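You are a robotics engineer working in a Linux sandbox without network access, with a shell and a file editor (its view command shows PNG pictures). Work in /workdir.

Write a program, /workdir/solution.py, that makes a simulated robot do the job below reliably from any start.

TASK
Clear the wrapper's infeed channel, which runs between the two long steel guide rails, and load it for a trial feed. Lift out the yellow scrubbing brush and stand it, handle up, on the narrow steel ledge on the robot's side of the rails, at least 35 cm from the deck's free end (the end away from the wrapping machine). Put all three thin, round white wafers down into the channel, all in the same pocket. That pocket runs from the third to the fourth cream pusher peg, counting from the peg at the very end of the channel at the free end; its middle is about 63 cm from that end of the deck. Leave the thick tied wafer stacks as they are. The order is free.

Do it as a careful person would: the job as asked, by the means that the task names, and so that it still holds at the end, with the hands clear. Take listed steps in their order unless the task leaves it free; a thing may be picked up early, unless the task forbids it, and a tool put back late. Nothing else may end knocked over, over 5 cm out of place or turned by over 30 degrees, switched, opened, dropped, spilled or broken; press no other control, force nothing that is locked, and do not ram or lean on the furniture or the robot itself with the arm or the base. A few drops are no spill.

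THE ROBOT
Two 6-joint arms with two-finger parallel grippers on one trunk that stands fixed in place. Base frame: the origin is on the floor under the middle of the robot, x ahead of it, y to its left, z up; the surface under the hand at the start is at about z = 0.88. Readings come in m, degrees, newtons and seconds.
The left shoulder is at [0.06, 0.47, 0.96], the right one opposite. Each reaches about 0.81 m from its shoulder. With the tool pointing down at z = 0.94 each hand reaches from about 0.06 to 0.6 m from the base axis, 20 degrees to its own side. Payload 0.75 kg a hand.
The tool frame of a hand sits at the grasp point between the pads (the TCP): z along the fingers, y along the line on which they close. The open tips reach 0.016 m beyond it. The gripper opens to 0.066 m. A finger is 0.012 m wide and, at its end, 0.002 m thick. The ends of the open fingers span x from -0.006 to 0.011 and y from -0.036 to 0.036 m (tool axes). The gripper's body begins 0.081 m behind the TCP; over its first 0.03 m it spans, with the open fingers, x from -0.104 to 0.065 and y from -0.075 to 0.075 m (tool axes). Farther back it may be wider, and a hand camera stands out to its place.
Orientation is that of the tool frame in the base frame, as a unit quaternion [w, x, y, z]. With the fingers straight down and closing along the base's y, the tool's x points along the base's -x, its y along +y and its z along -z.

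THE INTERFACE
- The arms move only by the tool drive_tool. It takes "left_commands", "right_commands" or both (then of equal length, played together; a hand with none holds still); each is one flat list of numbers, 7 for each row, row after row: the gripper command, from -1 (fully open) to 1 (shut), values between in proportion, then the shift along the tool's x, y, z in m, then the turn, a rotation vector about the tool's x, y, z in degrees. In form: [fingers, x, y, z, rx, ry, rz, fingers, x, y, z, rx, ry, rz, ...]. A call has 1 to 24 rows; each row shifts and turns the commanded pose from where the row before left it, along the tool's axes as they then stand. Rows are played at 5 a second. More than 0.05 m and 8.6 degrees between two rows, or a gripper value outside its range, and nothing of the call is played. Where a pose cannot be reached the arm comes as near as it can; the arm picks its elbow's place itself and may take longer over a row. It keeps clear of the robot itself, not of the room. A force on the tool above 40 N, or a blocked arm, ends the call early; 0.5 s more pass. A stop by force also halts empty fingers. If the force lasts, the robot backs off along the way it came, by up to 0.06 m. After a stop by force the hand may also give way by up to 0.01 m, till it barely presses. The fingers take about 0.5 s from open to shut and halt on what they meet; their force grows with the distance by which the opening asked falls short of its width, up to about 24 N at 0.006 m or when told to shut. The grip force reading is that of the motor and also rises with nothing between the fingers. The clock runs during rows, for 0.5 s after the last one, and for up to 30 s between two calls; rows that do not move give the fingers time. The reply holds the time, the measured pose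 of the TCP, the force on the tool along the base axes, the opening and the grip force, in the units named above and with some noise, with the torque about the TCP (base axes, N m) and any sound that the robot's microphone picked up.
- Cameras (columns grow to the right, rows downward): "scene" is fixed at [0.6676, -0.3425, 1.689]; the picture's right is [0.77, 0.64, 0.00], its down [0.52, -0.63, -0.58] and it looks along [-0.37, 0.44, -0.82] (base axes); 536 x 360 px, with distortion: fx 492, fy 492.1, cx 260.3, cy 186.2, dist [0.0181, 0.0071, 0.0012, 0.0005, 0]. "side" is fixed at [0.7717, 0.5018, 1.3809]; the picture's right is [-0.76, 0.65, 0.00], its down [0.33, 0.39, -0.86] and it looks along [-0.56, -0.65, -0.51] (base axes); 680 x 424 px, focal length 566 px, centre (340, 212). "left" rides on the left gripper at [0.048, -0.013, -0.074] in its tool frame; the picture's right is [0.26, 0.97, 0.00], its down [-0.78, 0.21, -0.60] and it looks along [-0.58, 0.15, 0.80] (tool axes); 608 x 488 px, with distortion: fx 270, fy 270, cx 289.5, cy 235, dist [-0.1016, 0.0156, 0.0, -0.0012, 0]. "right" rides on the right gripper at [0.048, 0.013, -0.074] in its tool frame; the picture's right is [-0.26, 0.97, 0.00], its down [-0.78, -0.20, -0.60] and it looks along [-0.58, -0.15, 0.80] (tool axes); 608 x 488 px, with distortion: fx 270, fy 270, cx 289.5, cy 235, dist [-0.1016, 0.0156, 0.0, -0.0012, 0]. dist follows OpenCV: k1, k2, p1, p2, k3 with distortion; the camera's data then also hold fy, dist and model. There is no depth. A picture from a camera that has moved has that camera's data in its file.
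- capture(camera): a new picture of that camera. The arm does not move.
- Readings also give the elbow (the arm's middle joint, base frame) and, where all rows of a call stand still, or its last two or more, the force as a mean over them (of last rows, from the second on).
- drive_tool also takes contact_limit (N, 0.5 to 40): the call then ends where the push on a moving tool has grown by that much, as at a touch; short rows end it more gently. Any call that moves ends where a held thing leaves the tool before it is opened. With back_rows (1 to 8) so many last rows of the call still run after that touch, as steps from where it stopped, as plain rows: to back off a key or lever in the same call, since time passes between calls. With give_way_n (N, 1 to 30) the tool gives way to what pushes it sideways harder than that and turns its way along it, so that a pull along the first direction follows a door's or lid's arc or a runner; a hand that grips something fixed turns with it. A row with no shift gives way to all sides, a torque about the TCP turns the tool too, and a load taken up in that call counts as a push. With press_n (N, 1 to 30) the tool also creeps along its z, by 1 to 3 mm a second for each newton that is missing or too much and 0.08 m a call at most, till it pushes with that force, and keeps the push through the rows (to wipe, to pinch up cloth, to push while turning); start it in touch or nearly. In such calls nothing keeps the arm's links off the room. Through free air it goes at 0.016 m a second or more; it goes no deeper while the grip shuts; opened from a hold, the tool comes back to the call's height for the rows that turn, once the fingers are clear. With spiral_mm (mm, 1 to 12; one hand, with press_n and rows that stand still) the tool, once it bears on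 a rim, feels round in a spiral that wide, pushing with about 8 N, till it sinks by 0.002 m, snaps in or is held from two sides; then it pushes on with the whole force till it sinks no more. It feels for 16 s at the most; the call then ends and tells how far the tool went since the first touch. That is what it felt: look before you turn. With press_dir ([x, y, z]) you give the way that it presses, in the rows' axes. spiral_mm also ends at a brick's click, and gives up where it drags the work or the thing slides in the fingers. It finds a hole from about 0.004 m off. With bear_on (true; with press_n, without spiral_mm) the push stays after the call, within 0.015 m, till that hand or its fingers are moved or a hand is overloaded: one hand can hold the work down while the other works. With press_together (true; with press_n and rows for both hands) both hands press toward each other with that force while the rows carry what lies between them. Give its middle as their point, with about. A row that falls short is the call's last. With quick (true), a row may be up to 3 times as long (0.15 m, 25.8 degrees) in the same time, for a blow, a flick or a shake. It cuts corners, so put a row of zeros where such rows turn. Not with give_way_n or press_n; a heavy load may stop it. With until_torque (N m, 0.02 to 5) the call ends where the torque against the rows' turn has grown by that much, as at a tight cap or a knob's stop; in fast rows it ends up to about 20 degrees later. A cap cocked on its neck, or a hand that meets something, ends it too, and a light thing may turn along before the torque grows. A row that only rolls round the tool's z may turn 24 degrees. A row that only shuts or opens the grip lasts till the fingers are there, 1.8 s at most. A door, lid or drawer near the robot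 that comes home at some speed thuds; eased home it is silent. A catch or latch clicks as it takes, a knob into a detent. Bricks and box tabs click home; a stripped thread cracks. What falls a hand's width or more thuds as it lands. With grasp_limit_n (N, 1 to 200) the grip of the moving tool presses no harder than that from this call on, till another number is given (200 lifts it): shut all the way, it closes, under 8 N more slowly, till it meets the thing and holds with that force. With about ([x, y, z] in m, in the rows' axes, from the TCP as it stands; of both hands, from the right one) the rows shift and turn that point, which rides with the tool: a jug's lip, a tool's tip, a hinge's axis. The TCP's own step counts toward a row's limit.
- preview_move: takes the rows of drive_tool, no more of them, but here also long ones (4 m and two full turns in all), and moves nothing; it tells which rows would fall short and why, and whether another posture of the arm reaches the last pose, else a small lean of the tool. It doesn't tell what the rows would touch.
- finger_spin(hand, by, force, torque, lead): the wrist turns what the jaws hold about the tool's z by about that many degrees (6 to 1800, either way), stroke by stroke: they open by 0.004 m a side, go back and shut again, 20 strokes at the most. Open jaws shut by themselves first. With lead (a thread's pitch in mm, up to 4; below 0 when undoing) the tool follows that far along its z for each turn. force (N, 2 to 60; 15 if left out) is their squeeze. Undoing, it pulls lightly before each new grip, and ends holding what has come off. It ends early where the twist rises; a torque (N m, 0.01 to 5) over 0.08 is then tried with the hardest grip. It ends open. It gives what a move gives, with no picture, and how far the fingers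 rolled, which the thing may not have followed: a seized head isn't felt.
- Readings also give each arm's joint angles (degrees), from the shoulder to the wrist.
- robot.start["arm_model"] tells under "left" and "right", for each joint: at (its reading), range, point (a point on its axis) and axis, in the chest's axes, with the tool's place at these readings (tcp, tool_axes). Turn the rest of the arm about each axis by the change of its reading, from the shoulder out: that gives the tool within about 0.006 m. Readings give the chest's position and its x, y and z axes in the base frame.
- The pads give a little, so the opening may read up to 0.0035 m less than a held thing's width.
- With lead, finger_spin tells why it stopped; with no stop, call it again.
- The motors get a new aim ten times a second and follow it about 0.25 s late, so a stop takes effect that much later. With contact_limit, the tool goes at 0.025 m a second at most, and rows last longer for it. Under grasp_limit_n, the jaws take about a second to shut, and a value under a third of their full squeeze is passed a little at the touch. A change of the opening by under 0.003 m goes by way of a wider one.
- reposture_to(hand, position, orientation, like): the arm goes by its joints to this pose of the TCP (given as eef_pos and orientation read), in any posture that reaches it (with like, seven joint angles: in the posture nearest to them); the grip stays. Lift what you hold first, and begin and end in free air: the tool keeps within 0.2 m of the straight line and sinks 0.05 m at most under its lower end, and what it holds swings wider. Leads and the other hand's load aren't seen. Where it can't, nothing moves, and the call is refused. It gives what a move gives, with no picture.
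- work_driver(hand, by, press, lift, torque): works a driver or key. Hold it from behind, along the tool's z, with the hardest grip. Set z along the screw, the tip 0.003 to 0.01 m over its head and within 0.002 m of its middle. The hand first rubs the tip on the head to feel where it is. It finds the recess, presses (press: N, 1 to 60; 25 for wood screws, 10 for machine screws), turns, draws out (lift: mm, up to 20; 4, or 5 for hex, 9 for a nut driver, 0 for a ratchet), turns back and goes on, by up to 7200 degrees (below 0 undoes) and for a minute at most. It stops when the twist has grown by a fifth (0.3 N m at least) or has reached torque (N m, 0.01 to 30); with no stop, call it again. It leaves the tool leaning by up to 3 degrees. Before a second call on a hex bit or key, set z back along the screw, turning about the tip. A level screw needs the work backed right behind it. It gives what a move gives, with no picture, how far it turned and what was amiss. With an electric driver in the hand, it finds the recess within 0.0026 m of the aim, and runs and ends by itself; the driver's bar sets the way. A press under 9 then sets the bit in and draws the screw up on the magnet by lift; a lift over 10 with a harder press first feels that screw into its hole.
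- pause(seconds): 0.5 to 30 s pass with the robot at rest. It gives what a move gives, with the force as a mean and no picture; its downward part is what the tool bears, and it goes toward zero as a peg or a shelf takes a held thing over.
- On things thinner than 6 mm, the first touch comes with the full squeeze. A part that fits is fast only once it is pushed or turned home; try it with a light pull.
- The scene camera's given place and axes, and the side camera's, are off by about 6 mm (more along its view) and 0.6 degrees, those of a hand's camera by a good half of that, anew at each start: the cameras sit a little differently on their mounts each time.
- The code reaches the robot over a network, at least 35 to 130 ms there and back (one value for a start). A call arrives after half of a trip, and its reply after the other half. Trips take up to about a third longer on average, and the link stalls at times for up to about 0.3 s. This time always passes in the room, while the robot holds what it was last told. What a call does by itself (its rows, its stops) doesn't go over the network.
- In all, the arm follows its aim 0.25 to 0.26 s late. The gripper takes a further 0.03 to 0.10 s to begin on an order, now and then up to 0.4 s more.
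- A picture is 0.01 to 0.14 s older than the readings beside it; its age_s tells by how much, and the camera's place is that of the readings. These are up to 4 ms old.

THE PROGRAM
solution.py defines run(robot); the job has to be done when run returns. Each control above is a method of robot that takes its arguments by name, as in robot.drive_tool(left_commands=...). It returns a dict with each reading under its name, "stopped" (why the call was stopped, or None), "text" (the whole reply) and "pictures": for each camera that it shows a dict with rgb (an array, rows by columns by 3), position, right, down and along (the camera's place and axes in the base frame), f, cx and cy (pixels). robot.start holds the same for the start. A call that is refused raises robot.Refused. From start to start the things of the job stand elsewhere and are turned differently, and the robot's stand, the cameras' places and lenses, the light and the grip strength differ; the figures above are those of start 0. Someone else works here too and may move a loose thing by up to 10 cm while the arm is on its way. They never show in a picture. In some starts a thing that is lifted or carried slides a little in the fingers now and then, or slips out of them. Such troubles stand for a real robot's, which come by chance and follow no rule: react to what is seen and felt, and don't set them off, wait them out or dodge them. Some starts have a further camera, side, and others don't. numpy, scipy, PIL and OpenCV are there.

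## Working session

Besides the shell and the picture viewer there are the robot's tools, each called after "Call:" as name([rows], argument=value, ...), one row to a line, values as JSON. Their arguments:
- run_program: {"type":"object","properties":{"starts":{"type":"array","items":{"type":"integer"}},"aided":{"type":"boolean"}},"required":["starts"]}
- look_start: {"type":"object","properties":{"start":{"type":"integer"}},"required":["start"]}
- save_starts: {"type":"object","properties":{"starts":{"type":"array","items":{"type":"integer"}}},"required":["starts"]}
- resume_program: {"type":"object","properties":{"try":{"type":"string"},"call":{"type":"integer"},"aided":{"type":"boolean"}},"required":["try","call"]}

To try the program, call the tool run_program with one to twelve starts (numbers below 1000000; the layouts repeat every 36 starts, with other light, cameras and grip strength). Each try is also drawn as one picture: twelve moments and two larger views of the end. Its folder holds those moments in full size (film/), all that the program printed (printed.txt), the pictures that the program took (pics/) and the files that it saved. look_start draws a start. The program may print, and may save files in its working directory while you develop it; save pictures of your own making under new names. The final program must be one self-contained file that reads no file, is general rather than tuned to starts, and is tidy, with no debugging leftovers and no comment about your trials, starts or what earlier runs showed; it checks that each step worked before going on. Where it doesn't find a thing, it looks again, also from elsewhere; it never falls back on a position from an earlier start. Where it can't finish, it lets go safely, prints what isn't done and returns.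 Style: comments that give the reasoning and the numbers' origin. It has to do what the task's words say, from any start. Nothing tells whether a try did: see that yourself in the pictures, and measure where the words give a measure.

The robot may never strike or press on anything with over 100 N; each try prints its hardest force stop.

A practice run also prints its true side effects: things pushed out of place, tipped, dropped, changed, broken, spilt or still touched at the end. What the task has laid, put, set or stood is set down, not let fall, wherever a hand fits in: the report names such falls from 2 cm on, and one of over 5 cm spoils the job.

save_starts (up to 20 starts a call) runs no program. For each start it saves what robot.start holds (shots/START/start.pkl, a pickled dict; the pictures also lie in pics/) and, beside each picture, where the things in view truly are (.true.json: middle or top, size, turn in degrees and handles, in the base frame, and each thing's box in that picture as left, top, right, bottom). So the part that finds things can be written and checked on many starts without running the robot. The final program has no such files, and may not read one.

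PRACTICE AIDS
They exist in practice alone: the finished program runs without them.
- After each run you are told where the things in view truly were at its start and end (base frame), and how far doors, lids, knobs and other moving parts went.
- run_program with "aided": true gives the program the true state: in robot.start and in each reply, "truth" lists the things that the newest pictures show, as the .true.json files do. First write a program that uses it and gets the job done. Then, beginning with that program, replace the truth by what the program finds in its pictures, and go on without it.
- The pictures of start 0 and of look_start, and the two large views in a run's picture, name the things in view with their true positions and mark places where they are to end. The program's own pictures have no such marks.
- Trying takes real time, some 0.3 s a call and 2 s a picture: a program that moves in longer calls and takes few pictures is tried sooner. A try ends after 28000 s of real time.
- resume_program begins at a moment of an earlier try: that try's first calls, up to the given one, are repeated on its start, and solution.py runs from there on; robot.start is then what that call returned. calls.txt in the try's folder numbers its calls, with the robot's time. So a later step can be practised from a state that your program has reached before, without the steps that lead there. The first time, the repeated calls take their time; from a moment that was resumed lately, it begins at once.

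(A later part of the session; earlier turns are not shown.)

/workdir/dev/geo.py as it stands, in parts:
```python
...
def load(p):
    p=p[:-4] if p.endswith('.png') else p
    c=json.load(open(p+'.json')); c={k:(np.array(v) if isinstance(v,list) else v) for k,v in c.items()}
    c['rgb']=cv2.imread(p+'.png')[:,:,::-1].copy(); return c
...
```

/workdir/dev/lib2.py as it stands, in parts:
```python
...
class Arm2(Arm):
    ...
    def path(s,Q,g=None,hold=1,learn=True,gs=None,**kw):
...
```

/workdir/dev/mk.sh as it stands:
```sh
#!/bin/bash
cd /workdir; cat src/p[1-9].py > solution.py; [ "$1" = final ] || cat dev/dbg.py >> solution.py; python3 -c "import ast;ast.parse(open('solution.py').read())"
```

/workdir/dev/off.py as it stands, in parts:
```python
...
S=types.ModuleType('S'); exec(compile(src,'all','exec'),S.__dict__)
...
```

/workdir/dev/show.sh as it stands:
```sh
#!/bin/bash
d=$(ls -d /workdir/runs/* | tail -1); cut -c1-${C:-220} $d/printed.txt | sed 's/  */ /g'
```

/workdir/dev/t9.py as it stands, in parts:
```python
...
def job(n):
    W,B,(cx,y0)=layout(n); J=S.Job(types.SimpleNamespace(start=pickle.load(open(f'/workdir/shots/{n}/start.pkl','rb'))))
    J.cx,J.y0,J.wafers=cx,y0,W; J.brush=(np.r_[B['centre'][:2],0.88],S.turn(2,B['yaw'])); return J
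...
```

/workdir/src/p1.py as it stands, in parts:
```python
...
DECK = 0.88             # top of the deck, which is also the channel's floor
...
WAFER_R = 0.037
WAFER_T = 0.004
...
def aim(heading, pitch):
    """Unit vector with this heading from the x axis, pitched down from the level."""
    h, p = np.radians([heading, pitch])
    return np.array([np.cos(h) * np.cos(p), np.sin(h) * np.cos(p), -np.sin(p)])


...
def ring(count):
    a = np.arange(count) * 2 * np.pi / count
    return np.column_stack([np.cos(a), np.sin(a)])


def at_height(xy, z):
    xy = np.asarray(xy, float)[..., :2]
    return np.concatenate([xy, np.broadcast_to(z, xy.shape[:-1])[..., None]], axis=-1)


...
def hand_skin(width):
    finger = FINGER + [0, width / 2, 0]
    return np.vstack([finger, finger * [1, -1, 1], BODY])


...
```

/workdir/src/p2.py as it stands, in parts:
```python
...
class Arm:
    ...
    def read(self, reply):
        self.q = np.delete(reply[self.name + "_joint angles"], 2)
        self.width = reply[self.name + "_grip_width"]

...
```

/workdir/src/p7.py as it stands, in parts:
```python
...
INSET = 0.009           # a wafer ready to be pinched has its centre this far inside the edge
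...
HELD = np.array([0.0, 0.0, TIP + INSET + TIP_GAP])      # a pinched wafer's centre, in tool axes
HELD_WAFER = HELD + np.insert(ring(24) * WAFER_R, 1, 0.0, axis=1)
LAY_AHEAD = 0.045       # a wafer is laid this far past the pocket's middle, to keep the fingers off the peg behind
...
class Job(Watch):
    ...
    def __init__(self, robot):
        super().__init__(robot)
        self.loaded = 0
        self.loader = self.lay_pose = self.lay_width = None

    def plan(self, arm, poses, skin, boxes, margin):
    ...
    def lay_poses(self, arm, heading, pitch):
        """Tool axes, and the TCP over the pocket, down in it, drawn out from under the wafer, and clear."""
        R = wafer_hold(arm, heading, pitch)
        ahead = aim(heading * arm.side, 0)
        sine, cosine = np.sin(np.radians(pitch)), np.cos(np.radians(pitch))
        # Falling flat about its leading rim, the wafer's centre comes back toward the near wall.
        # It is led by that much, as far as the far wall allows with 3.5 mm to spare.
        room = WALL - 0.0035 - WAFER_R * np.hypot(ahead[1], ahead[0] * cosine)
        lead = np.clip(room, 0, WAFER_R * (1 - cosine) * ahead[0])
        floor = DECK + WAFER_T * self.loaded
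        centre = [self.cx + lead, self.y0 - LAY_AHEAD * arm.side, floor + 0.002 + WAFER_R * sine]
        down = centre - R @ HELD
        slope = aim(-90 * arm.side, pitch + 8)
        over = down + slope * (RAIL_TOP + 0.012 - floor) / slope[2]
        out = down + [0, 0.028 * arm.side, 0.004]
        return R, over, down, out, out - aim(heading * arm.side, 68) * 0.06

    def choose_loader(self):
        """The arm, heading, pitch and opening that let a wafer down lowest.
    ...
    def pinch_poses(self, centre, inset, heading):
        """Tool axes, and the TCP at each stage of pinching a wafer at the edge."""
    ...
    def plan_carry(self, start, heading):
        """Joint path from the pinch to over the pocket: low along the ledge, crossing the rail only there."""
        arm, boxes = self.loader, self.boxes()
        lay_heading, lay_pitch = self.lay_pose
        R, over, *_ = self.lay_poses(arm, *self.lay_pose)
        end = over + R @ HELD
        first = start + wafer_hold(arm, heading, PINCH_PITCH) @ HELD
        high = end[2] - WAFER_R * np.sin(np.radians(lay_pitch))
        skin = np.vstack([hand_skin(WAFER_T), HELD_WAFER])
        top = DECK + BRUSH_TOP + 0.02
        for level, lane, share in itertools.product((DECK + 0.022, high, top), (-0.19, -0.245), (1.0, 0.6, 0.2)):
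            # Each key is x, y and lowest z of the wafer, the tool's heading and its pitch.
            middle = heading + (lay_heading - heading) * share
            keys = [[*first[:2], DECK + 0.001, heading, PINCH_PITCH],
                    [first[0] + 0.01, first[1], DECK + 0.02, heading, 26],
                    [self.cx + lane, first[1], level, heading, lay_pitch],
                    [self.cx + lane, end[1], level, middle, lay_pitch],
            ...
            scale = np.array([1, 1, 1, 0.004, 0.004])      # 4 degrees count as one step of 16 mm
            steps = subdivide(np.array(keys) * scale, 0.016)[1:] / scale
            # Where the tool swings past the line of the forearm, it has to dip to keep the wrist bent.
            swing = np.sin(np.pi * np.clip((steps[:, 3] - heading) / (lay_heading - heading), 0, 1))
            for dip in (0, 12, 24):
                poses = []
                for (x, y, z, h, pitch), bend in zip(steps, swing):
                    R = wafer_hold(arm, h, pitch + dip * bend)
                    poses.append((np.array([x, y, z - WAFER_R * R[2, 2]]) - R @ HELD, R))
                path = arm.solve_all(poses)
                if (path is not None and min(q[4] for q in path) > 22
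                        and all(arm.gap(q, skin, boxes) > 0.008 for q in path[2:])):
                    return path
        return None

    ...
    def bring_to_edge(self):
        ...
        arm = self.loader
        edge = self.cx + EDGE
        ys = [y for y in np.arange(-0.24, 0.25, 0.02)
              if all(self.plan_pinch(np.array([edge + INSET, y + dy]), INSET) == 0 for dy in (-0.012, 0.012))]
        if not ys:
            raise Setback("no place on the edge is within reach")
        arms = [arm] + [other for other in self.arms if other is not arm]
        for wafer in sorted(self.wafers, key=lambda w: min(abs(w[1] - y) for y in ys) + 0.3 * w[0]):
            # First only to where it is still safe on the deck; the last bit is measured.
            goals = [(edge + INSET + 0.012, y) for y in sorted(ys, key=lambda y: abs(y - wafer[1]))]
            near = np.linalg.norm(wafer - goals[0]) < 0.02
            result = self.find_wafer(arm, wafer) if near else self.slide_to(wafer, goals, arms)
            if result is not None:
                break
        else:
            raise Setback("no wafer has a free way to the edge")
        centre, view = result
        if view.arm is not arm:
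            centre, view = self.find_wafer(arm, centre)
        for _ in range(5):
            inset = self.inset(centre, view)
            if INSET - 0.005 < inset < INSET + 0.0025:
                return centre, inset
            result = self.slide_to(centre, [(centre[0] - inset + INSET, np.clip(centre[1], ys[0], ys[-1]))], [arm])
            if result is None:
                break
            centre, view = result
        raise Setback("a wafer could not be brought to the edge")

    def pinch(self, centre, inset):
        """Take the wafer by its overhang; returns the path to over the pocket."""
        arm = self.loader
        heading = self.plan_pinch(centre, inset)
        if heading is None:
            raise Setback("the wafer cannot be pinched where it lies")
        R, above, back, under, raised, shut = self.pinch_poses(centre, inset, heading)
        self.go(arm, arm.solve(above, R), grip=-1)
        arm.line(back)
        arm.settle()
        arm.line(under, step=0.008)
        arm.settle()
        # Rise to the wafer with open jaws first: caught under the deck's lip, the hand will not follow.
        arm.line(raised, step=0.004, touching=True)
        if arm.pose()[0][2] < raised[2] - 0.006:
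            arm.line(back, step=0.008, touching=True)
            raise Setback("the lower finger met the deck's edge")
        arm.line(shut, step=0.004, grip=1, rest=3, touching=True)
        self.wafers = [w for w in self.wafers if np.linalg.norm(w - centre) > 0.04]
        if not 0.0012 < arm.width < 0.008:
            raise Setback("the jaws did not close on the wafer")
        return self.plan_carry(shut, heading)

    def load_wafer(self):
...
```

```bash
cd /workdir; dev/show.sh
```

```text
 0.0 #0 >survey
 TRUE brush [0.55 0.022 0.922] tilt 0 yaw 90.0
 TRUE wafer [0.395 0.118 0.882] tilt 0 yaw -166.0
 TRUE wafer [ 0.355 -0.089 0.882] tilt 0 yaw 59.0
 TRUE wafer [ 0.303 -0.206 0.882] tilt 0 yaw -84.0
cx y0 0.5495906887315355 0.031000000000000416 wafers [[ 0.3553 -0.0882],[0.395 0.1203],[ 0.3036 -0.2052]]
left [ 0.878 0.288 -0.506 -3.154 1.134 1.785 -0.009 -0.095 -0.026 -0.006 -0.13 -0.003 0. 0.003 0.003 0. -0. ]
right [ 0.164 0.354 -0.347 -0.586 -0.299 2.754 -0.23 -0.286 -0.049 0.167 0.027 -0.005 -0. 0.004 -0.003 -0. 0. ]
 67.0 #44 >move_brush
 67.0 #44 >find_brush
 brush [0.552 0.0225 0.88 ] [-0.0047 1. 0. ] [0. 0. 1.]
 TRUE brush [0.551 0.021 0.922] tilt 1 yaw 90.0
 TRUE brush [0.38 0.136 0.943] tilt 2 yaw 90.0
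 TRUE brush [0.381 0.314 0.931] tilt 1 yaw 90.0
 TRUE brush [0.379 0.313 0.932] tilt 1 yaw 89.0
 TRUE brush [0.38 0.313 0.922] tilt 1 yaw 89.0
 TRUE brush [0.379 0.313 0.922] tilt 0 yaw 89.0
 110.7 #66 >find_brush
 brush [0.3799 0.3151 0.88 ] [0.0082 1. 0. ] [0. 0. 1.]
 118.2 #72 >load_wafer
 118.2 #72 >bring_to_edge
 118.2 #72 >slide left [[ 0.3553 -0.0882],[ 0.2956 -0.08 ]] <(3, 3)> [57.7086 45.5283 39.8181 6.4712 74.0461 68.5105]
 125.8 #75 <find_wafer [[ 0.3559 -0.0863],V75]
 TRUE wafer [ 0.383 -0.005 0.882] tilt 0 yaw 54.0
Setback: a wafer is not where it was
 138.6 #85 >recover
 143.3 #87 >load_wafer
 143.3 #87 >bring_to_edge
 143.3 #87 >slide left [[0.395 0.1203],[0.2956 0.12 ]] <(3, 3)> [46.1066 30.4626 63.9196 -4.314 87.6267 69.5499]
 148.8 #90 <find_wafer [[0.3954 0.1208],V90]
 TRUE wafer [0.3 0.117 0.882] tilt 0 yaw -166.0
 TRUE wafer [0.298 0.117 0.882] tilt 0 yaw -166.0
 161.5 #99 <find_wafer [[0.2985 0.1192],V99]
 161.5 #99 <slide [[0.2985 0.1192],V99]
 161.5 #99 <inset 0.0232
 161.5 #99 >slide left [[0.2985 0.1192],[0.2843 0.1192]] <(3, 3)> [55.3293 17.9939 83.8898 -3.8143 81.3319 79.5845]
 163.9 #102 <find_wafer [[0.2984 0.1194],V102]
 TRUE wafer [0.288 0.116 0.882] tilt 0 yaw -166.0
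 TRUE wafer [0.284 0.117 0.882] tilt 0 yaw -166.0
 TRUE wafer [0.285 0.117 0.882] tilt 0 yaw -166.0
 TRUE wafer [0.286 0.117 0.882] tilt 0 yaw -166.0
 173.9 #110 <find_wafer [[0.2868 0.1191],V110]
 173.9 #110 <slide [[0.2868 0.1191],V110]
 173.9 #110 <inset 0.0116
 173.9 #110 >slide left [[0.2868 0.1191],[0.2842 0.1191]] <(3, 3)> [56.607 16.7749 85.7242 -3.7293 80.8715 80.9117]
 176.3 #113 <find_wafer [[0.2868 0.1191],V113]
 TRUE wafer [0.287 0.116 0.882] tilt 0 yaw -166.0
 TRUE wafer [0.286 0.116 0.882] tilt 0 yaw -165.0
 TRUE wafer [0.284 0.116 0.882] tilt 0 yaw -165.0
 TRUE wafer [0.285 0.116 0.882] tilt 1 yaw -165.0
 186.9 #122 <find_wafer [[0.2859 0.1182],V122]
 186.9 #122 <slide [[0.2859 0.1182],V122]
 186.9 #122 <inset 0.0104
 186.9 #122 <bring_to_edge [[0.2859 0.1182],0.0104]
 186.9 #122 >pinch [0.2859 0.1182] 0.0104
 TRUE wafer [0.286 0.116 0.886] tilt 5 yaw -165.0
 TRUE wafer [0.287 0.115 0.892] tilt 16 yaw -164.0
 203.4 #132 <pinch [46]
 TRUE wafer [0.359 0.055 0.929] tilt 51 yaw 155.0
 TRUE wafer [0.549 0.019 0.965] tilt 52 yaw 125.0
 TRUE wafer [0.548 0.017 0.965] tilt 52 yaw 125.0
 TRUE wafer [0.547 0.014 0.961] tilt 51 yaw 124.0
 TRUE wafer [0.545 0.015 0.962] tilt 52 yaw 124.0
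 TRUE wafer [0.547 0.015 0.964] tilt 51 yaw 124.0
 TRUE wafer [ 0.548 -0.019 0.91 ] tilt 51 yaw 124.0
 TRUE wafer [ 0.546 -0.015 0.898] tilt 27 yaw 119.0
 TRUE wafer [ 0.546 -0.014 0.882] tilt 0 yaw 116.0
 229.1 #142 >load_wafer
 229.1 #142 >bring_to_edge
 229.1 #142 >slide right [[ 0.3036 -0.2052],[ 0.2956 -0.08 ]] <(3, 3)> [ 40.3117 2.7895 105.5711 6.8112 66.6098 29.4929]
 245.1 #149 <find_wafer [[ 0.3025 -0.2055],V149]
 TRUE wafer [ 0.304 -0.204 0.882] tilt 0 yaw -84.0
 TRUE wafer [ 0.302 -0.08 0.882] tilt 0 yaw -85.0
 TRUE wafer [ 0.299 -0.079 0.882] tilt 0 yaw -85.0
 TRUE wafer [ 0.298 -0.079 0.882] tilt 0 yaw -85.0
 TRUE wafer [ 0.299 -0.078 0.882] tilt 0 yaw -85.0
 267.6 #165 <find_wafer [[ 0.2967 -0.0777],V165]
 267.6 #165 <slide [[ 0.2967 -0.0777],V165]
 276.6 #168 <find_wafer [[ 0.2984 -0.0759],V168]
 276.6 #168 <inset 0.0238
 276.6 #168 >slide left [[ 0.2984 -0.0759],[ 0.2836 -0.0759]] <(3, 3)> [64.059 46.7394 35.3779 0.5652 89.4287 96.955 ]
 279.6 #171 <find_wafer [[ 0.2981 -0.0759],V171]
 TRUE wafer [ 0.298 -0.08 0.882] tilt 0 yaw -85.0
 TRUE wafer [ 0.287 -0.08 0.882] tilt 0 yaw -85.0
 TRUE wafer [ 0.286 -0.08 0.882] tilt 0 yaw -85.0
 TRUE wafer [ 0.286 -0.081 0.882] tilt 0 yaw -85.0
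 292.3 #181 <find_wafer [[ 0.2869 -0.0772],V181]
 292.3 #181 <slide [[ 0.2869 -0.0772],V181]
 292.3 #181 <inset 0.0123
 292.3 #181 >slide left [[ 0.2869 -0.0772],[ 0.2836 -0.0772]] <(3, 3)> [65.1906 45.1936 38.2655 0.4165 88.1405 98.1382]
 299.5 #186 <find_wafer [[ 0.287 -0.0775],V186]
 TRUE wafer [ 0.287 -0.082 0.882] tilt 0 yaw -85.0
 TRUE wafer [ 0.285 -0.078 0.882] tilt 0 yaw -85.0
 TRUE wafer [ 0.284 -0.078 0.882] tilt 0 yaw -85.0
 TRUE wafer [ 0.285 -0.08 0.882] tilt 0 yaw -85.0
 315.7 #198 <find_wafer [[ 0.2855 -0.0769],V198]
 315.7 #198 <slide [[ 0.2855 -0.0769],V198]
 315.7 #198 <inset 0.0109
 315.7 #198 <bring_to_edge [[ 0.2855 -0.0769],0.0109]
 315.7 #198 >pinch [ 0.2855 -0.0769] 0.0109
 TRUE wafer [ 0.286 -0.079 0.885] tilt 5 yaw -85.0
 TRUE wafer [ 0.288 -0.079 0.893] tilt 16 yaw -85.0
 333.1 #207 <pinch [46]
 TRUE wafer [ 0.364 -0.021 0.929] tilt 51 yaw -136.0
 TRUE wafer [0.552 0.016 0.964] tilt 52 yaw -167.0
 TRUE wafer [0.551 0.012 0.964] tilt 51 yaw -167.0
 TRUE wafer [0.548 0.012 0.958] tilt 52 yaw -167.0
 TRUE wafer [ 0.547 -0.015 0.882] tilt 0 yaw 116.0
 TRUE wafer [ 0.551 -0.021 0.914] tilt 51 yaw -167.0
 TRUE wafer [ 0.547 -0.016 0.882] tilt 0 yaw 116.0
 TRUE wafer [ 0.549 -0.018 0.901] tilt 24 yaw -162.0
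 TRUE wafer [ 0.549 -0.018 0.887] tilt 0 yaw -161.0
 358.9 #217 >load_wafer
 358.9 #217 >bring_to_edge
 358.9 #217 >slide left [[ 0.3837 -0.0022],[ 0.2956 -0. ]] <(3, 3)> [ 55.8886 37.2638 52.6487 7.5555 82.52 -115.2497]
 364.9 #220 <find_wafer [[ 0.3821 -0.003 ],V220]
 TRUE wafer [ 0.383 -0.006 0.882] tilt 0 yaw 54.0
 TRUE wafer [ 0.3 -0.004 0.882] tilt 0 yaw 54.0
 TRUE wafer [ 0.298 -0.003 0.882] tilt 0 yaw 54.0
 TRUE wafer [ 0.298 -0.004 0.882] tilt 0 yaw 54.0
 TRUE wafer [ 0.299 -0.004 0.882] tilt 0 yaw 54.0
 380.5 #232 <find_wafer [[ 0.2986 -0.002 ],V232]
 380.5 #232 <slide [[ 0.2986 -0.002 ],V232]
 380.5 #232 <inset 0.0241
 380.5 #232 >slide left [[ 0.2986 -0.002 ],[ 0.2835 -0.002 ]] <(3, 3)> [ 64.2468 27.0238 70.1142 6.615 74.7385 -107.293 ]
 383.0 #235 <find_wafer [[ 0.2988 -0.0017],V235]
 TRUE wafer [ 0.299 -0.006 0.882] tilt 0 yaw 54.0
 TRUE wafer [ 0.287 -0.006 0.882] tilt 0 yaw 53.0
 TRUE wafer [ 0.284 -0.005 0.882] tilt 0 yaw 53.0
 TRUE wafer [ 0.284 -0.007 0.882] tilt 0 yaw 52.0
 394.1 #244 <find_wafer [[ 0.2835 -0.0044],V244]
 394.1 #244 <slide [[ 0.2835 -0.0044],V244]
 394.1 #244 <inset 0.0091
 394.1 #244 <bring_to_edge [[ 0.2835 -0.0044],0.0091]
 394.1 #244 >pinch [ 0.2835 -0.0044] 0.0091
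 TRUE wafer [ 0.284 -0.006 0.885] tilt 5 yaw 51.0
 TRUE wafer [ 0.285 -0.007 0.894] tilt 16 yaw 53.0
 410.0 #253 <pinch [46]
 TRUE wafer [0.361 0.006 0.93 ] tilt 51 yaw 14.0
 TRUE wafer [0.551 0.014 0.966] tilt 52 yaw -15.0
 TRUE wafer [0.55 0.012 0.965] tilt 51 yaw -16.0
 TRUE wafer [0.549 0.011 0.964] tilt 51 yaw -16.0
 TRUE wafer [0.55 0.012 0.966] tilt 51 yaw -16.0
 TRUE wafer [0.548 0.011 0.958] tilt 51 yaw -16.0
 TRUE wafer [ 0.55 -0.02 0.921] tilt 51 yaw -16.0
 TRUE wafer [ 0.549 -0.015 0.908] tilt 27 yaw -25.0
 TRUE wafer [ 0.548 -0.016 0.891] tilt 0 yaw -27.0
end 442 s, 265 calls 
```

View /workdir/runs/012_start0/film.png

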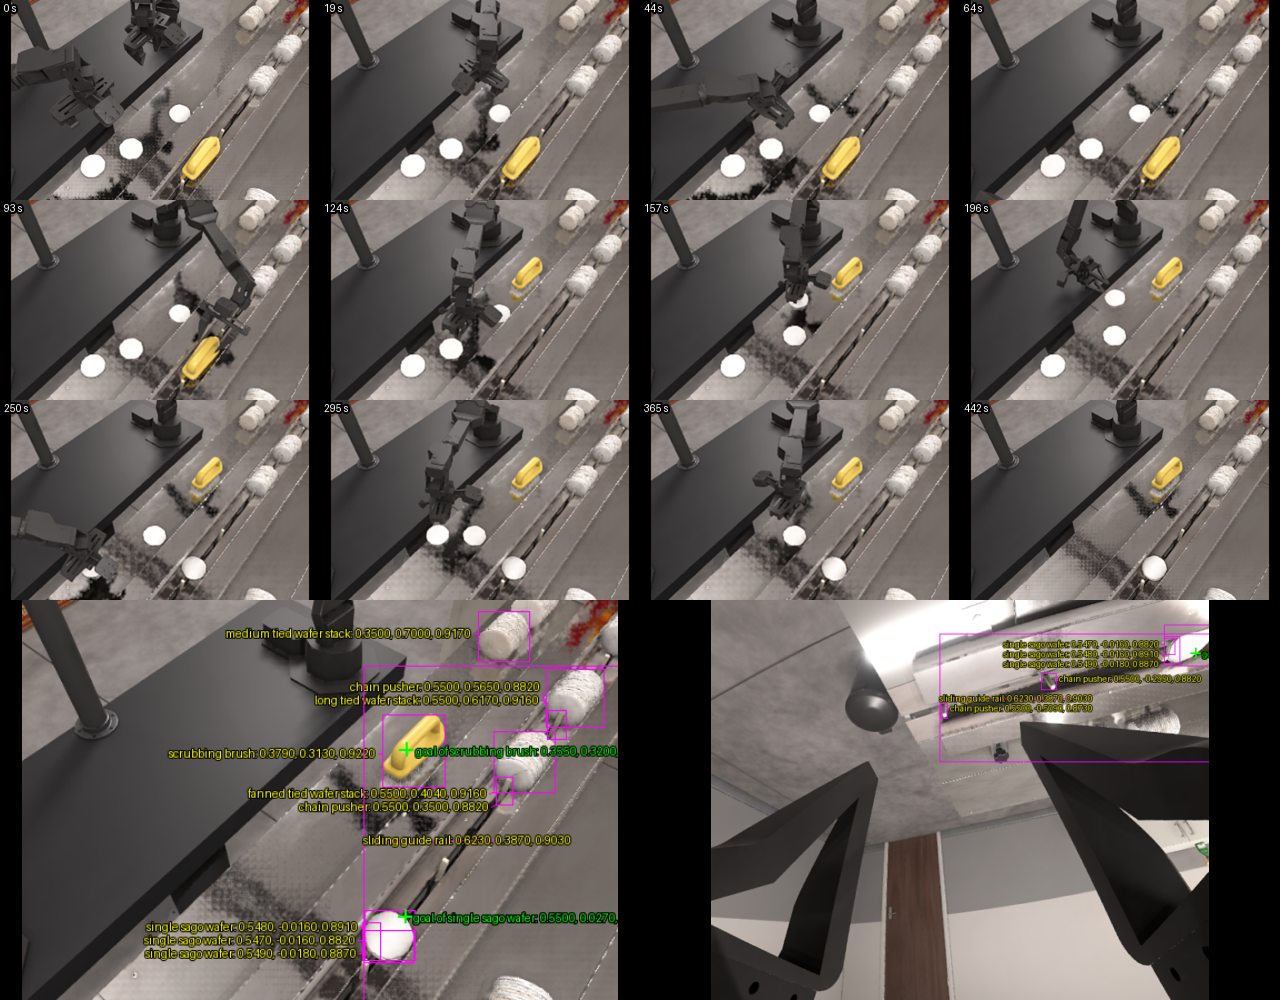

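```bash
cd /workdir; ls runs/012_start0 runs/012_start0/pics | head -30; ls runs/012_start0/pics | wc -l; sed -n 130,145p runs/012_start0/calls.txt | cut -c1-200; python3 - <<'E'
import sys; sys.path.insert(0,'/workdir/dev')
from off import *
st,views,log=pickle.load(open('/workdir/runs/012_start0/log.pkl','rb'))
for n,k,r in log:
    if n in (135,141): print(n,r.keys()); print(r['text'])
E
```

```text
runs/012_start0:
calls.txt
film
film.png
log.pkl
pics
printed.txt
solution.py
state.pkl

runs/012_start0/pics:
000_left.json
000_left.png
000_right.json
000_right.png
000_scene.json
000_scene.png
000_side.json
000_side.png
004_scene.json
004_scene.png
006_left.json
006_left.png
008_left.json
008_left.png
011_left.json
011_left.png
013_left.json
013_left.png
015_left.json
110
130 199.7 s drive_tool
131 201.3 s drive_tool
132 203.4 s drive_tool
133 208.8 s drive_tool
134 214.0 s drive_tool
135 215.0 s drive_tool
136 216.0 s drive_tool
137 216.9 s drive_tool
138 217.9 s drive_tool
139 221.1 s drive_tool
140 224.3 s drive_tool
141 227.1 s drive_tool
142 229.1 s drive_tool
143 237.0 s drive_tool
144 237.9 s drive_tool
145 241.1 s drive_tool
135 dict_keys(['stopped', 'text', 'clock', 'left_eef_pos', 'left_orientation', 'left_contact_force', 'left_moment', 'left_grip_width', 'left_grasp_force', 'left_joint angles', 'left_elbow', 'right_eef_pos', 'right_orientation', 'right_contact_force', 'right_moment', 'right_grip_width', 'right_grasp_force', 'right_joint angles', 'right_elbow', "left joints allow a turn about the tool's z of", 'chest position', 'chest axes', 'truth'])
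clock: 215.0
left_eef_pos: [0.5466, 0.0419, 1.0008]
left_orientation: [0.352, 0.932, 0.083, 0.029]
left_contact_force: [-23.9, 15.3, -6.7]
left_moment: [0.03, -0.24, 0.09]
left_grip_width: 0.0032
left_grasp_force: 24.0
left_joint angles: [32.7, 44.3, 0.0, 42.4, 32.2, 66.2, -143.2]
left_elbow: [0.276, 0.3349, 1.1362]
right_eef_pos: [0.3356, -0.4687, 1.2267]
right_orientation: [0.177, -0.002, 0.984, 0.001]
right_contact_force: [0.4, -0.4, -0.1]
right_moment: [-0.02, -0.01, 0.0]
right_grip_width: 0.066
right_grasp_force: 0.1
right_joint angles: [0.2, -21.1, 0.0, 80.5, 0.1, 100.2, 0.0]
right_elbow: [0.0081, -0.4679, 1.2608]
left joints allow a turn about the tool's z of: [30.0, -310.0]
chest position: [0.0001, 0.0001, 0.96]
chest axes: [[1.0, 0.0, 0.0], [0.0, 1.0, 0.0], [0.0, 0.0, 1.0]]
141 dict_keys(['stopped', 'text', 'clock', 'left_eef_pos', 'left_orientation', 'left_contact_force', 'left_moment', 'left_grip_width', 'left_grasp_force', 'left_joint angles', 'left_elbow', 'right_eef_pos', 'right_orientation', 'right_contact_force', 'right_moment', 'right_grip_width', 'right_grasp_force', 'right_joint angles', 'right_elbow', "left joints allow a turn about the tool's z of", 'chest position', 'chest axes', 'truth'])
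clock: 227.1
left_eef_pos: [0.5484, 0.036, 0.9473]
left_orientation: [0.357, 0.93, 0.085, 0.029]
left_contact_force: [25.9, -19.4, -0.1]
left_moment: [0.26, 0.17, -0.16]
left_grip_width: 0.0572
left_grasp_force: 0.1
left_joint angles: [33.0, 45.8, 0.0, 50.1, 35.3, 58.0, -148.6]
left_elbow: [0.2771, 0.3303, 1.1264]
right_eef_pos: [0.3356, -0.4687, 1.2268]
right_orientation: [0.177, -0.002, 0.984, 0.001]
right_contact_force: [0.2, -1.0, -0.2]
right_moment: [-0.01, -0.05, -0.01]
right_grip_width: 0.066
right_grasp_force: 0.0
right_joint angles: [0.2, -21.1, 0.0, 80.5, 0.1, 100.2, 0.0]
right_elbow: [0.0081, -0.4679, 1.2608]
left joints allow a turn about the tool's z of: [20.0, -320.0]
chest position: [0.0001, 0.0001, 0.96]
chest axes: [[1.0, 0.0, 0.0], [0.0, 1.0, 0.0], [0.0, 0.0, 1.0]]
```

```bash
cd /workdir; python3 - <<'E'
s=open('src/p7.py').read()
s=s.replace('''            # First only to where it is still safe on the deck; the last bit is measured.
            goals = [(edge + INSET + 0.012, y)''','''            goals = [(edge + INSET + 0.002, y)''')
s=s.replace("near = np.linalg.norm(wafer - goals[0]) < 0.02","near = np.linalg.norm(wafer - goals[0]) < 0.012")
s=s.replace("if INSET - 0.005 < inset < INSET + 0.0025:","if abs(inset - INSET) < 0.0055:")
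s=s.replace("self.loader = self.lay_pose = self.lay_width = None","self.loader = self.lay_pose = self.lay_width = None\n        self.held = HELD            # the centre of the wafer in hand, in tool axes")
s=s.replace("down = centre - R @ HELD","down = centre - R @ self.held")
s=s.replace("end = over + R @ HELD","end = over + R @ self.held").replace("PINCH_PITCH) @ HELD","PINCH_PITCH) @ self.held").replace("np.vstack([hand_skin(WAFER_T), HELD_WAFER])","np.vstack([hand_skin(WAFER_T), self.held + WAFER_RIM])").replace("R[2, 2]]) - R @ HELD, R))","R[2, 2]]) - R @ self.held, R))")
s=s.replace("HELD_WAFER = HELD + np.insert(ring(24) * WAFER_R, 1, 0.0, axis=1)","WAFER_RIM = np.insert(ring(24) * WAFER_R, 1, 0.0, axis=1)")
s=s.replace("        return self.plan_carry(shut, heading)\n","        self.held = np.array([0.0, 0.0, (at_height(centre, DECK) - shut) @ aim(heading * arm.side, 0)])\n        return self.plan_carry(shut, heading)\n")
open('src/p7.py','w').write(s)
E
python3 - <<'E'
import sys; sys.path.insert(0,'/workdir/dev')
from t9 import *
J=job(0); J.choose_loader(); c=np.array([J.cx+S.EDGE+S.INSET,0.1]); R,*st=J.pinch_poses(c,S.INSET,0); print((S.at_height(c,0.88)-st[-1])@S.aim(0,0), S.HELD)
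E
dev/mk.sh
```

```text
0.032380187135013117 [0.    0.    0.033]
```

Call:
run_program(starts=[1,2,3,5,8,13,14,17,20,29,32,34], aided=true)

```text
start 1: the program ran to its end; ended at 360 s after 210 calls; force stops 0; side effects: none; picture: runs/013_start1/film.png
truly, at the start (base frame, m): scrubbing brush middle [0.6, 0.072, 0.922], turned 90.0 degrees; rear ledge top [0.405, 0.37, 0.88], turned 90.0 degrees; single sago wafer middle [0.397, 0.223, 0.882], turned -77.0 degrees; single sago wafer middle [0.407, 0.009, 0.882], turned -118.0 degrees; single sago wafer middle [0.364, -0.153, 0.882], turned 24.0 degrees; medium tied wafer stack middle [0.4, 0.75, 0.917], turned 90.0 degrees; long tied wafer stack middle [0.4, 0.9, 0.917], turned 90.0 degrees; chain pusher middle [0.6, -0.03, 0.882], slid to -0.0 (shut -0.104, open 0.004); chain pusher middle [0.6, -0.245, 0.882], slid to -0.0 (shut -0.104, open 0.004); long tied wafer stack middle [0.6, 0.667, 0.916], turned 90.0 degrees; chain pusher middle [0.6, 0.615, 0.882], slid to -0.0 (shut -0.104, open 0.004); chain carrier middle [0.596, -0.127, 0.794], slid to 0.0 (shut -0.363, open 1.749)
truly, at the end (base frame, m): scrubbing brush middle [0.433, 0.36, 0.922], turned 90.0 degrees; rear ledge top [0.405, 0.37, 0.88], turned 90.0 degrees; single sago wafer middle [0.603, 0.037, 0.882], turned -133.0 degrees; tail feed pocket top [0.6, 0.077, 0.88], turned 90.0 degrees; single sago wafer middle [0.603, 0.031, 0.887], turned -177.0 degrees; single sago wafer middle [0.603, 0.033, 0.891], turned -25.0 degrees; fanned tied wafer stack middle [0.6, 0.454, 0.916], turned 90.0 degrees; medium tied wafer stack middle [0.4, 0.75, 0.917], turned 90.0 degrees; chain pusher middle [0.6,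 0.4, 0.882], slid to -0.0 (shut -0.104, open 0.004); chain pusher middle [0.6, -0.459, 0.873], slid to -0.0 (shut -0.095, open 0.013)
truly, parts that move: chain pusher slides from -104 (shut) to 4 (open) mm: -0 at the start, -0 to -0 on the way, -0 at the end; chain carrier slides from -363 (shut) to 1749 (open) mm: 0 at the start, 0 to 0 on the way, 0 at the end; chain pusher slides from -95 (shut) to 13 (open) mm: -0 at the start, -0 to -0 on the way, -0 at the end; sliding guide rail slides from 0 (shut) to 30 (open) mm: 0 at the start, 0 to 0 on the way, 0 at the end; chain carrier slides from -890 (shut) to 1223 (open) mm: 0 at the start, 0 to 0 on the way, 0 at the end; chain carrier slides from -793 (shut) to 1320 (open) mm: 0 at the start, 0 to 0 on the way, 0 at the end; chain carrier slides from -578 (shut) to 1534 (open) mm: 0 at the start, 0 to 0 on the way, 0 at the end; chain carrier slides from -460 (shut) to 1653 (open) mm: 0 at the start, 0 to 0 on the way, 0 at the end
fer [0.605 0.059 0.967] tilt 51 yaw -7.0
        TRUE wafer [0.605 0.058 0.965] tilt 51 yaw -8.0
        TRUE wafer [0.605 0.059 0.961] tilt 51 yaw -8.0
        TRUE wafer [0.605 0.057 0.97 ] tilt 51 yaw -8.0
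        TRUE wafer [0.606 0.028 0.923] tilt 51 yaw -8.0
        TRUE wafer [0.606 0.028 0.916] tilt 45 yaw -13.0
        TRUE wafer [0.603 0.033 0.891] tilt 0 yaw -25.0
end 360 s, 210 calls                                                                                                                                                                                                                                                                                                                                                                                                                                                                                                                                                                                                                                                                                                                                                                                                                                                                                                                                                                                                                                                                                                                                                                                                                                                                                                                                                                                                                                                                                                                                                                                                                                                                                                                                                                                                                                                                                                                                                                                                                                                                                                                                                                                    .

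start 2: the program ran to its end; ended at 336 s after 176 calls; force stops 0; side effects: none; picture: runs/013_start2/film.png
truly, at the start (base frame, m): scrubbing brush middle [0.55, -0.028, 0.922], turned 90.0 degrees; rear ledge top [0.355, 0.27, 0.88], turned 90.0 degrees; single sago wafer middle [0.392, -0.125, 0.882], turned 101.0 degrees; tail feed pocket top [0.55, -0.023, 0.88], turned 90.0 degrees; single sago wafer middle [0.31, -0.243, 0.882], turned -175.0 degrees; single sago wafer middle [0.381, -0.362, 0.882], turned -136.0 degrees; long tied wafer stack middle [0.55, 0.567, 0.916], turned 90.0 degrees; medium tied wafer stack middle [0.35, 0.65, 0.917], turned 90.0 degrees; fanned tied wafer stack middle [0.55, 0.354, 0.916], turned 90.0 degrees; chain pusher middle [0.55, 0.515, 0.882], slid to -0.0 (shut -0.104, open 0.004); chain pusher middle [0.55, 0.3, 0.882], slid to -0.0 (shut -0.104, open 0.004); chain pusher middle [0.55, -0.345, 0.882], slid to -0.0 (shut -0.104, open 0.004); sliding guide rail middle [0.623, 0.337, 0.903], slid to 0.0 (shut 0.0, open 0.03); chain pusher middle [0.55, -0.13, 0.882], slid to -0.0 (shut -0.104, open 0.004); long tied wafer stack middle [0.35, 0.8, 0.917], turned 90.0 degrees; wafer crumb middle [0.452, 0.112, 0.926], turned 95.0 degrees
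truly, at the end (base frame, m): scrubbing brush middle [0.381, 0.182, 0.922], turned 90.0 degrees; rear ledge top [0.355, 0.27, 0.88], turned 90.0 degrees; single sago wafer middle [0.55, 0.019, 0.887], turned -179.0 degrees; tail feed pocket top [0.55, -0.023, 0.88], turned 90.0 degrees; single sago wafer middle [0.547, 0.019, 0.882], turned -94.0 degrees; single sago wafer middle [0.549, 0.014, 0.891], turned -54.0 degrees; medium tied wafer stack middle [0.35, 0.65, 0.917], turned 90.0 degrees; long tied wafer stack middle [0.55, 0.567, 0.916], turned 90.0 degrees; fanned tied wafer stack middle [0.55, 0.354, 0.916], turned 90.0 degrees; chain pusher middle [0.55, 0.515, 0.882], slid to -0.0 (shut -0.104, open 0.004); chain pusher middle [0.55, -0.559, 0.873], slid to -0.0 (shut -0.095, open 0.013); chain pusher middle [0.55, -0.345, 0.882], slid to -0.0 (shut -0.104, open 0.004); chain pusher middle [0.55, 0.3, 0.882], slid to -0.0 (shut -0.104, open 0.004)
truly, parts that move: chain pusher slides from -104 (shut) to 4 (open) mm: -0 at the start, -0 to -0 on the way, -0 at the end; sliding guide rail slides from 0 (shut) to 30 (open) mm: 0 at the start, 0 to 0 on the way, 0 at the end; chain carrier slides from -578 (shut) to 1534 (open) mm: 0 at the start, 0 to 0 on the way, 0 at the end; chain pusher slides from -95 (shut) to 13 (open) mm: -0 at the start, -0 to -0 on the way, -0 at the end; chain carrier slides from -675 (shut) to 1438 (open) mm: 0 at the start, 0 to 0 on the way, 0 at the end; tail clamp knob turns from 0 (shut) to 180 (open) degrees: 0 at the start, 0 to 0 on the way, 0 at the end
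.014  0.965] tilt 45 yaw -45.0
        TRUE wafer [ 0.548 -0.014  0.962] tilt 45 yaw -45.0
        TRUE wafer [ 0.549 -0.016  0.96 ] tilt 45 yaw -45.0
        TRUE wafer [0.55  0.019 0.887] tilt 0 yaw -179.0
        TRUE wafer [0.549 0.021 0.916] tilt 45 yaw -45.0
        TRUE wafer [0.548 0.018 0.911] tilt 34 yaw -50.0
        TRUE wafer [0.549 0.014 0.891] tilt 0 yaw -54.0
end 336 s, 176 calls                                                                                                                                                                                                                                                                                                                                                                                                                                                                                                                                                                                                                                                                                                                                                                                                                                                                                                                                                                                                                                                                                                                                                                                                                                                                                                                                                                                                                                                                                                                                                                                                                                                                                                                                                                                                                                                                                                                                                                                                                                                                                  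                                                                                                  .

start 3: the program ran to its end; ended at 330 s after 189 calls; force stops 0; side effects: none; picture: runs/013_start3/film.png
truly, at the start (base frame, m): scrubbing brush middle [0.65, 0.222, 0.922], turned 90.0 degrees; rear ledge top [0.455, 0.52, 0.88], turned 90.0 degrees; single sago wafer middle [0.48, 0.152, 0.882], turned -153.0 degrees; tail feed pocket top [0.65, 0.227, 0.88], turned 90.0 degrees; single sago wafer middle [0.498, 0.045, 0.882], turned -83.0 degrees; single sago wafer middle [0.497, -0.088, 0.882], turned -25.0 degrees; chain pusher middle [0.65, 0.335, 0.882], slid to -0.0 (shut -0.104, open 0.004); chain pusher middle [0.65, 0.12, 0.882], slid to -0.0 (shut -0.104, open 0.004); chain pusher middle [0.65, -0.095, 0.882], slid to -0.0 (shut -0.104, open 0.004)
truly, at the end (base frame, m): scrubbing brush middle [0.481, 0.508, 0.922], turned 90.0 degrees; rear ledge top [0.455, 0.52, 0.88], turned 90.0 degrees; single sago wafer middle [0.652, 0.184, 0.882], turned 135.0 degrees; tail feed pocket top [0.65, 0.227, 0.88], turned 90.0 degrees; single sago wafer middle [0.652, 0.181, 0.887], turned -154.0 degrees; single sago wafer middle [0.65, 0.185, 0.891], turned -98.0 degrees
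truly, parts that move: chain pusher slides from -104 (shut) to 4 (open) mm: -0 at the start, -0 to -0 on the way, -0 at the end; chain carrier slides from -793 (shut) to 1320 (open) mm: 0 at the start, 0 to 0 on the way, 0 at the end; sliding guide rail slides from 0 (shut) to 30 (open) mm: 0 at the start, 0 to 0 on the way, 0 at the end; chain carrier slides from -460 (shut) to 1653 (open) mm: 0 at the start, 0 to 0 on the way, 0 at the end; chain carrier slides from -363 (shut) to 1749 (open) mm: 0 at the start, 0 to 0 on the way, 0 at the end; chain carrier slides from -244 (shut) to 1868 (open) mm: 0 at the start, 0 to 0 on the way, 0 at the end; chain carrier slides from -148 (shut) to 1965 (open) mm: 0 at the start, 0 to 0 on the way, 0 at the end; chain pusher slides from -95 (shut) to 13 (open) mm: -0 at the start, -0 to -0 on the way, -0 at the end
7 0.112 0.937] tilt 62 yaw -69.0
        TRUE wafer [0.621 0.21  0.973] tilt 53 yaw -101.0
        TRUE wafer [0.652 0.209 0.974] tilt 51 yaw -104.0
        TRUE wafer [0.649 0.207 0.968] tilt 51 yaw -104.0
        TRUE wafer [0.649 0.18  0.919] tilt 51 yaw -104.0
        TRUE wafer [0.649 0.183 0.913] tilt 37 yaw -99.0
        TRUE wafer [0.65  0.185 0.891] tilt 0 yaw -98.0
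end 330 s, 189 calls                                                                                                                                                                                                                                                                                                                                                                                                                                                                                                                                                                                                                                                                                                                                                                                                                                                                                                                                                                                                                                                                                                                                                                                                                                                                                                                                                                                                                                                                                                                                                                                                                                                                                                                                                                                                                                                                                                                                                                                                                                                                                                                                                                                    .

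start 5: the program ran to its end; ended at 321 s after 185 calls; force stops 1, the hardest at 40 N; side effects: none; picture: runs/013_start5/film.png
truly, at the start (base frame, m): scrubbing brush middle [0.653, -0.167, 0.922], turned 88.0 degrees; rear ledge top [0.455, 0.12, 0.88], turned 90.0 degrees; single sago wafer middle [0.483, 0.068, 0.882], turned -151.0 degrees; single sago wafer middle [0.472, -0.088, 0.882], turned -81.0 degrees; single sago wafer middle [0.485, -0.219, 0.882], turned -2.0 degrees; chain pusher middle [0.65, -0.28, 0.882], slid to -0.0 (shut -0.104, open 0.004); fanned tied wafer stack middle [0.65, 0.204, 0.916], turned 90.0 degrees; chain pusher middle [0.65, 0.15, 0.882], slid to -0.0 (shut -0.104, open 0.004); chain pusher middle [0.65, -0.065, 0.882], slid to -0.0 (shut -0.104, open 0.004)
truly, at the end (base frame, m): scrubbing brush middle [0.498, -0.299, 0.922], turned 81.0 degrees; rear ledge top [0.455, 0.12, 0.88], turned 90.0 degrees; single sago wafer middle [0.652, -0.109, 0.887], turned -110.0 degrees; tail feed pocket top [0.65, -0.173, 0.88], turned 90.0 degrees; single sago wafer middle [0.652, -0.134, 0.891], turned -23.0 degrees; single sago wafer middle [0.652, -0.13, 0.882], turned 50.0 degrees; medium tied wafer stack middle [0.45, 0.5, 0.917], turned 90.0 degrees; long tied wafer stack middle [0.45, 0.65, 0.917], turned 90.0 degrees; long tied wafer stack middle [0.65, 0.417, 0.916], turned 90.0 degrees
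truly, parts that move: chain pusher slides from -104 (shut) to 4 (open) mm: -0 at the start, -0 to -0 on the way, -0 at the end; sliding guide rail slides from 0 (shut) to 30 (open) mm: 0 at the start, 0 to 0 on the way, 0 at the end; chain carrier slides from -675 (shut) to 1438 (open) mm: 0 at the start, 0 to 0 on the way, 0 at the end; chain carrier slides from -578 (shut) to 1534 (open) mm: 0 at the start, 0 to 0 on the way, 0 at the end; chain pusher slides from -95 (shut) to 13 (open) mm: -0 at the start, -0 to -0 on the way, -0 at the end
 tilt 51 yaw -35.0
        TRUE wafer [ 0.655 -0.155  0.967] tilt 51 yaw -36.0
        TRUE wafer [ 0.651 -0.11   0.886] tilt 1 yaw -110.0
        TRUE wafer [ 0.655 -0.127  0.918] tilt 51 yaw -35.0
        TRUE wafer [ 0.652 -0.109  0.887] tilt 0 yaw -110.0
        TRUE wafer [ 0.655 -0.128  0.914] tilt 39 yaw -33.0
        TRUE wafer [ 0.652 -0.134  0.891] tilt 0 yaw -23.0
end 321 s, 185 calls                                                                                                                                                                                                                                                                                                                                                                                                                                                                                                                                                                                                                                                                                                                                                                                                                                                                                                                                                                                                                                                                                                                                                                                                                                                                                                                                                                                                                                                                                                         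                                                                                                                                                                                                                                                                                                                                                                                                                                                                                                                                                                                                                                                                           .

start 8: the program ran to its end; ended at 332 s after 188 calls; force stops 0; side effects: none; picture: runs/013_start8/film.png
truly, at the start (base frame, m): scrubbing brush middle [0.55, -0.078, 0.922], turned 90.0 degrees; rear ledge top [0.355, 0.22, 0.88], turned 90.0 degrees; single sago wafer middle [0.34, 0.154, 0.882], turned -144.0 degrees; tail feed pocket top [0.55, -0.073, 0.88], turned 90.0 degrees; single sago wafer middle [0.375, -0.045, 0.882], turned -28.0 degrees; single sago wafer middle [0.375, -0.175, 0.882], turned -69.0 degrees; chain pusher middle [0.55, -0.18, 0.882], slid to -0.0 (shut -0.104, open 0.004); chain pusher middle [0.55, 0.035, 0.882], slid to -0.0 (shut -0.104, open 0.004); chain pusher middle [0.55, -0.395, 0.882], slid to -0.0 (shut -0.104, open 0.004); chain pusher middle [0.55, 0.25, 0.882], slid to -0.0 (shut -0.104, open 0.004); fanned tied wafer stack middle [0.55, 0.304, 0.916], turned 90.0 degrees
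truly, at the end (base frame, m): scrubbing brush middle [0.382, -0.245, 0.922], turned 90.0 degrees; rear ledge top [0.355, 0.22, 0.88], turned 90.0 degrees; single sago wafer middle [0.55, -0.017, 0.891], turned -67.0 degrees; tail feed pocket top [0.55, -0.073, 0.88], turned 90.0 degrees; single sago wafer middle [0.55, -0.022, 0.887], turned 53.0 degrees; single sago wafer middle [0.548, -0.026, 0.882], turned 9.0 degrees; medium tied wafer stack middle [0.35, 0.6, 0.917], turned 90.0 degrees; long tied wafer stack middle [0.55, 0.517, 0.916], turned 90.0 degrees; chain pusher middle [0.55, 0.465, 0.882], slid to -0.0 (shut -0.104, open 0.004); fanned tied wafer stack middle [0.55, 0.304, 0.916], turned 90.0 degrees; chain pusher middle [0.55, -0.395, 0.882], slid to -0.0 (shut -0.104, open 0.004); long tied wafer stack middle [0.35, 0.75, 0.917], turned 90.0 degrees; chain pusher middle [0.55, -0.609, 0.873], slid to -0.0 (shut -0.095, open 0.013)
truly, parts that move: chain pusher slides from -104 (shut) to 4 (open) mm: -0 at the start, -0 to -0 on the way, -0 at the end; chain pusher slides from -95 (shut) to 13 (open) mm: -0 at the start, -0 to -0 on the way, -0 at the end; sliding guide rail slides from 0 (shut) to 30 (open) mm: 0 at the start, 0 to 0 on the way, 0 at the end; tail clamp knob turns from 0 (shut) to 180 (open) degrees: 0 at the start, 0 to 0 on the way, 0 at the end; chain carrier slides from -363 (shut) to 1749 (open) mm: 0 at the start, 0 to 0 on the way, 0 at the end; chain carrier slides from -460 (shut) to 1653 (open) mm: 0 at the start, 0 to 0 on the way, 0 at the end; chain carrier slides from -31 (shut) to 2082 (open) mm: 0 at the start, 0 to 0 on the way, 0 at the end; chain carrier slides from -244 (shut) to 1868 (open) mm: 0 at the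 start, 0 to 0 on the way, 0 at the end
1] tilt 51 yaw -54.0
        TRUE wafer [ 0.55  -0.053  0.961] tilt 51 yaw -54.0
        TRUE wafer [ 0.549 -0.051  0.961] tilt 50 yaw -54.0
        TRUE wafer [ 0.548 -0.05   0.963] tilt 51 yaw -53.0
        TRUE wafer [ 0.55  -0.02   0.918] tilt 50 yaw -54.0
        TRUE wafer [ 0.55  -0.022  0.887] tilt 1 yaw 53.0
        TRUE wafer [ 0.55  -0.017  0.891] tilt 0 yaw -67.0
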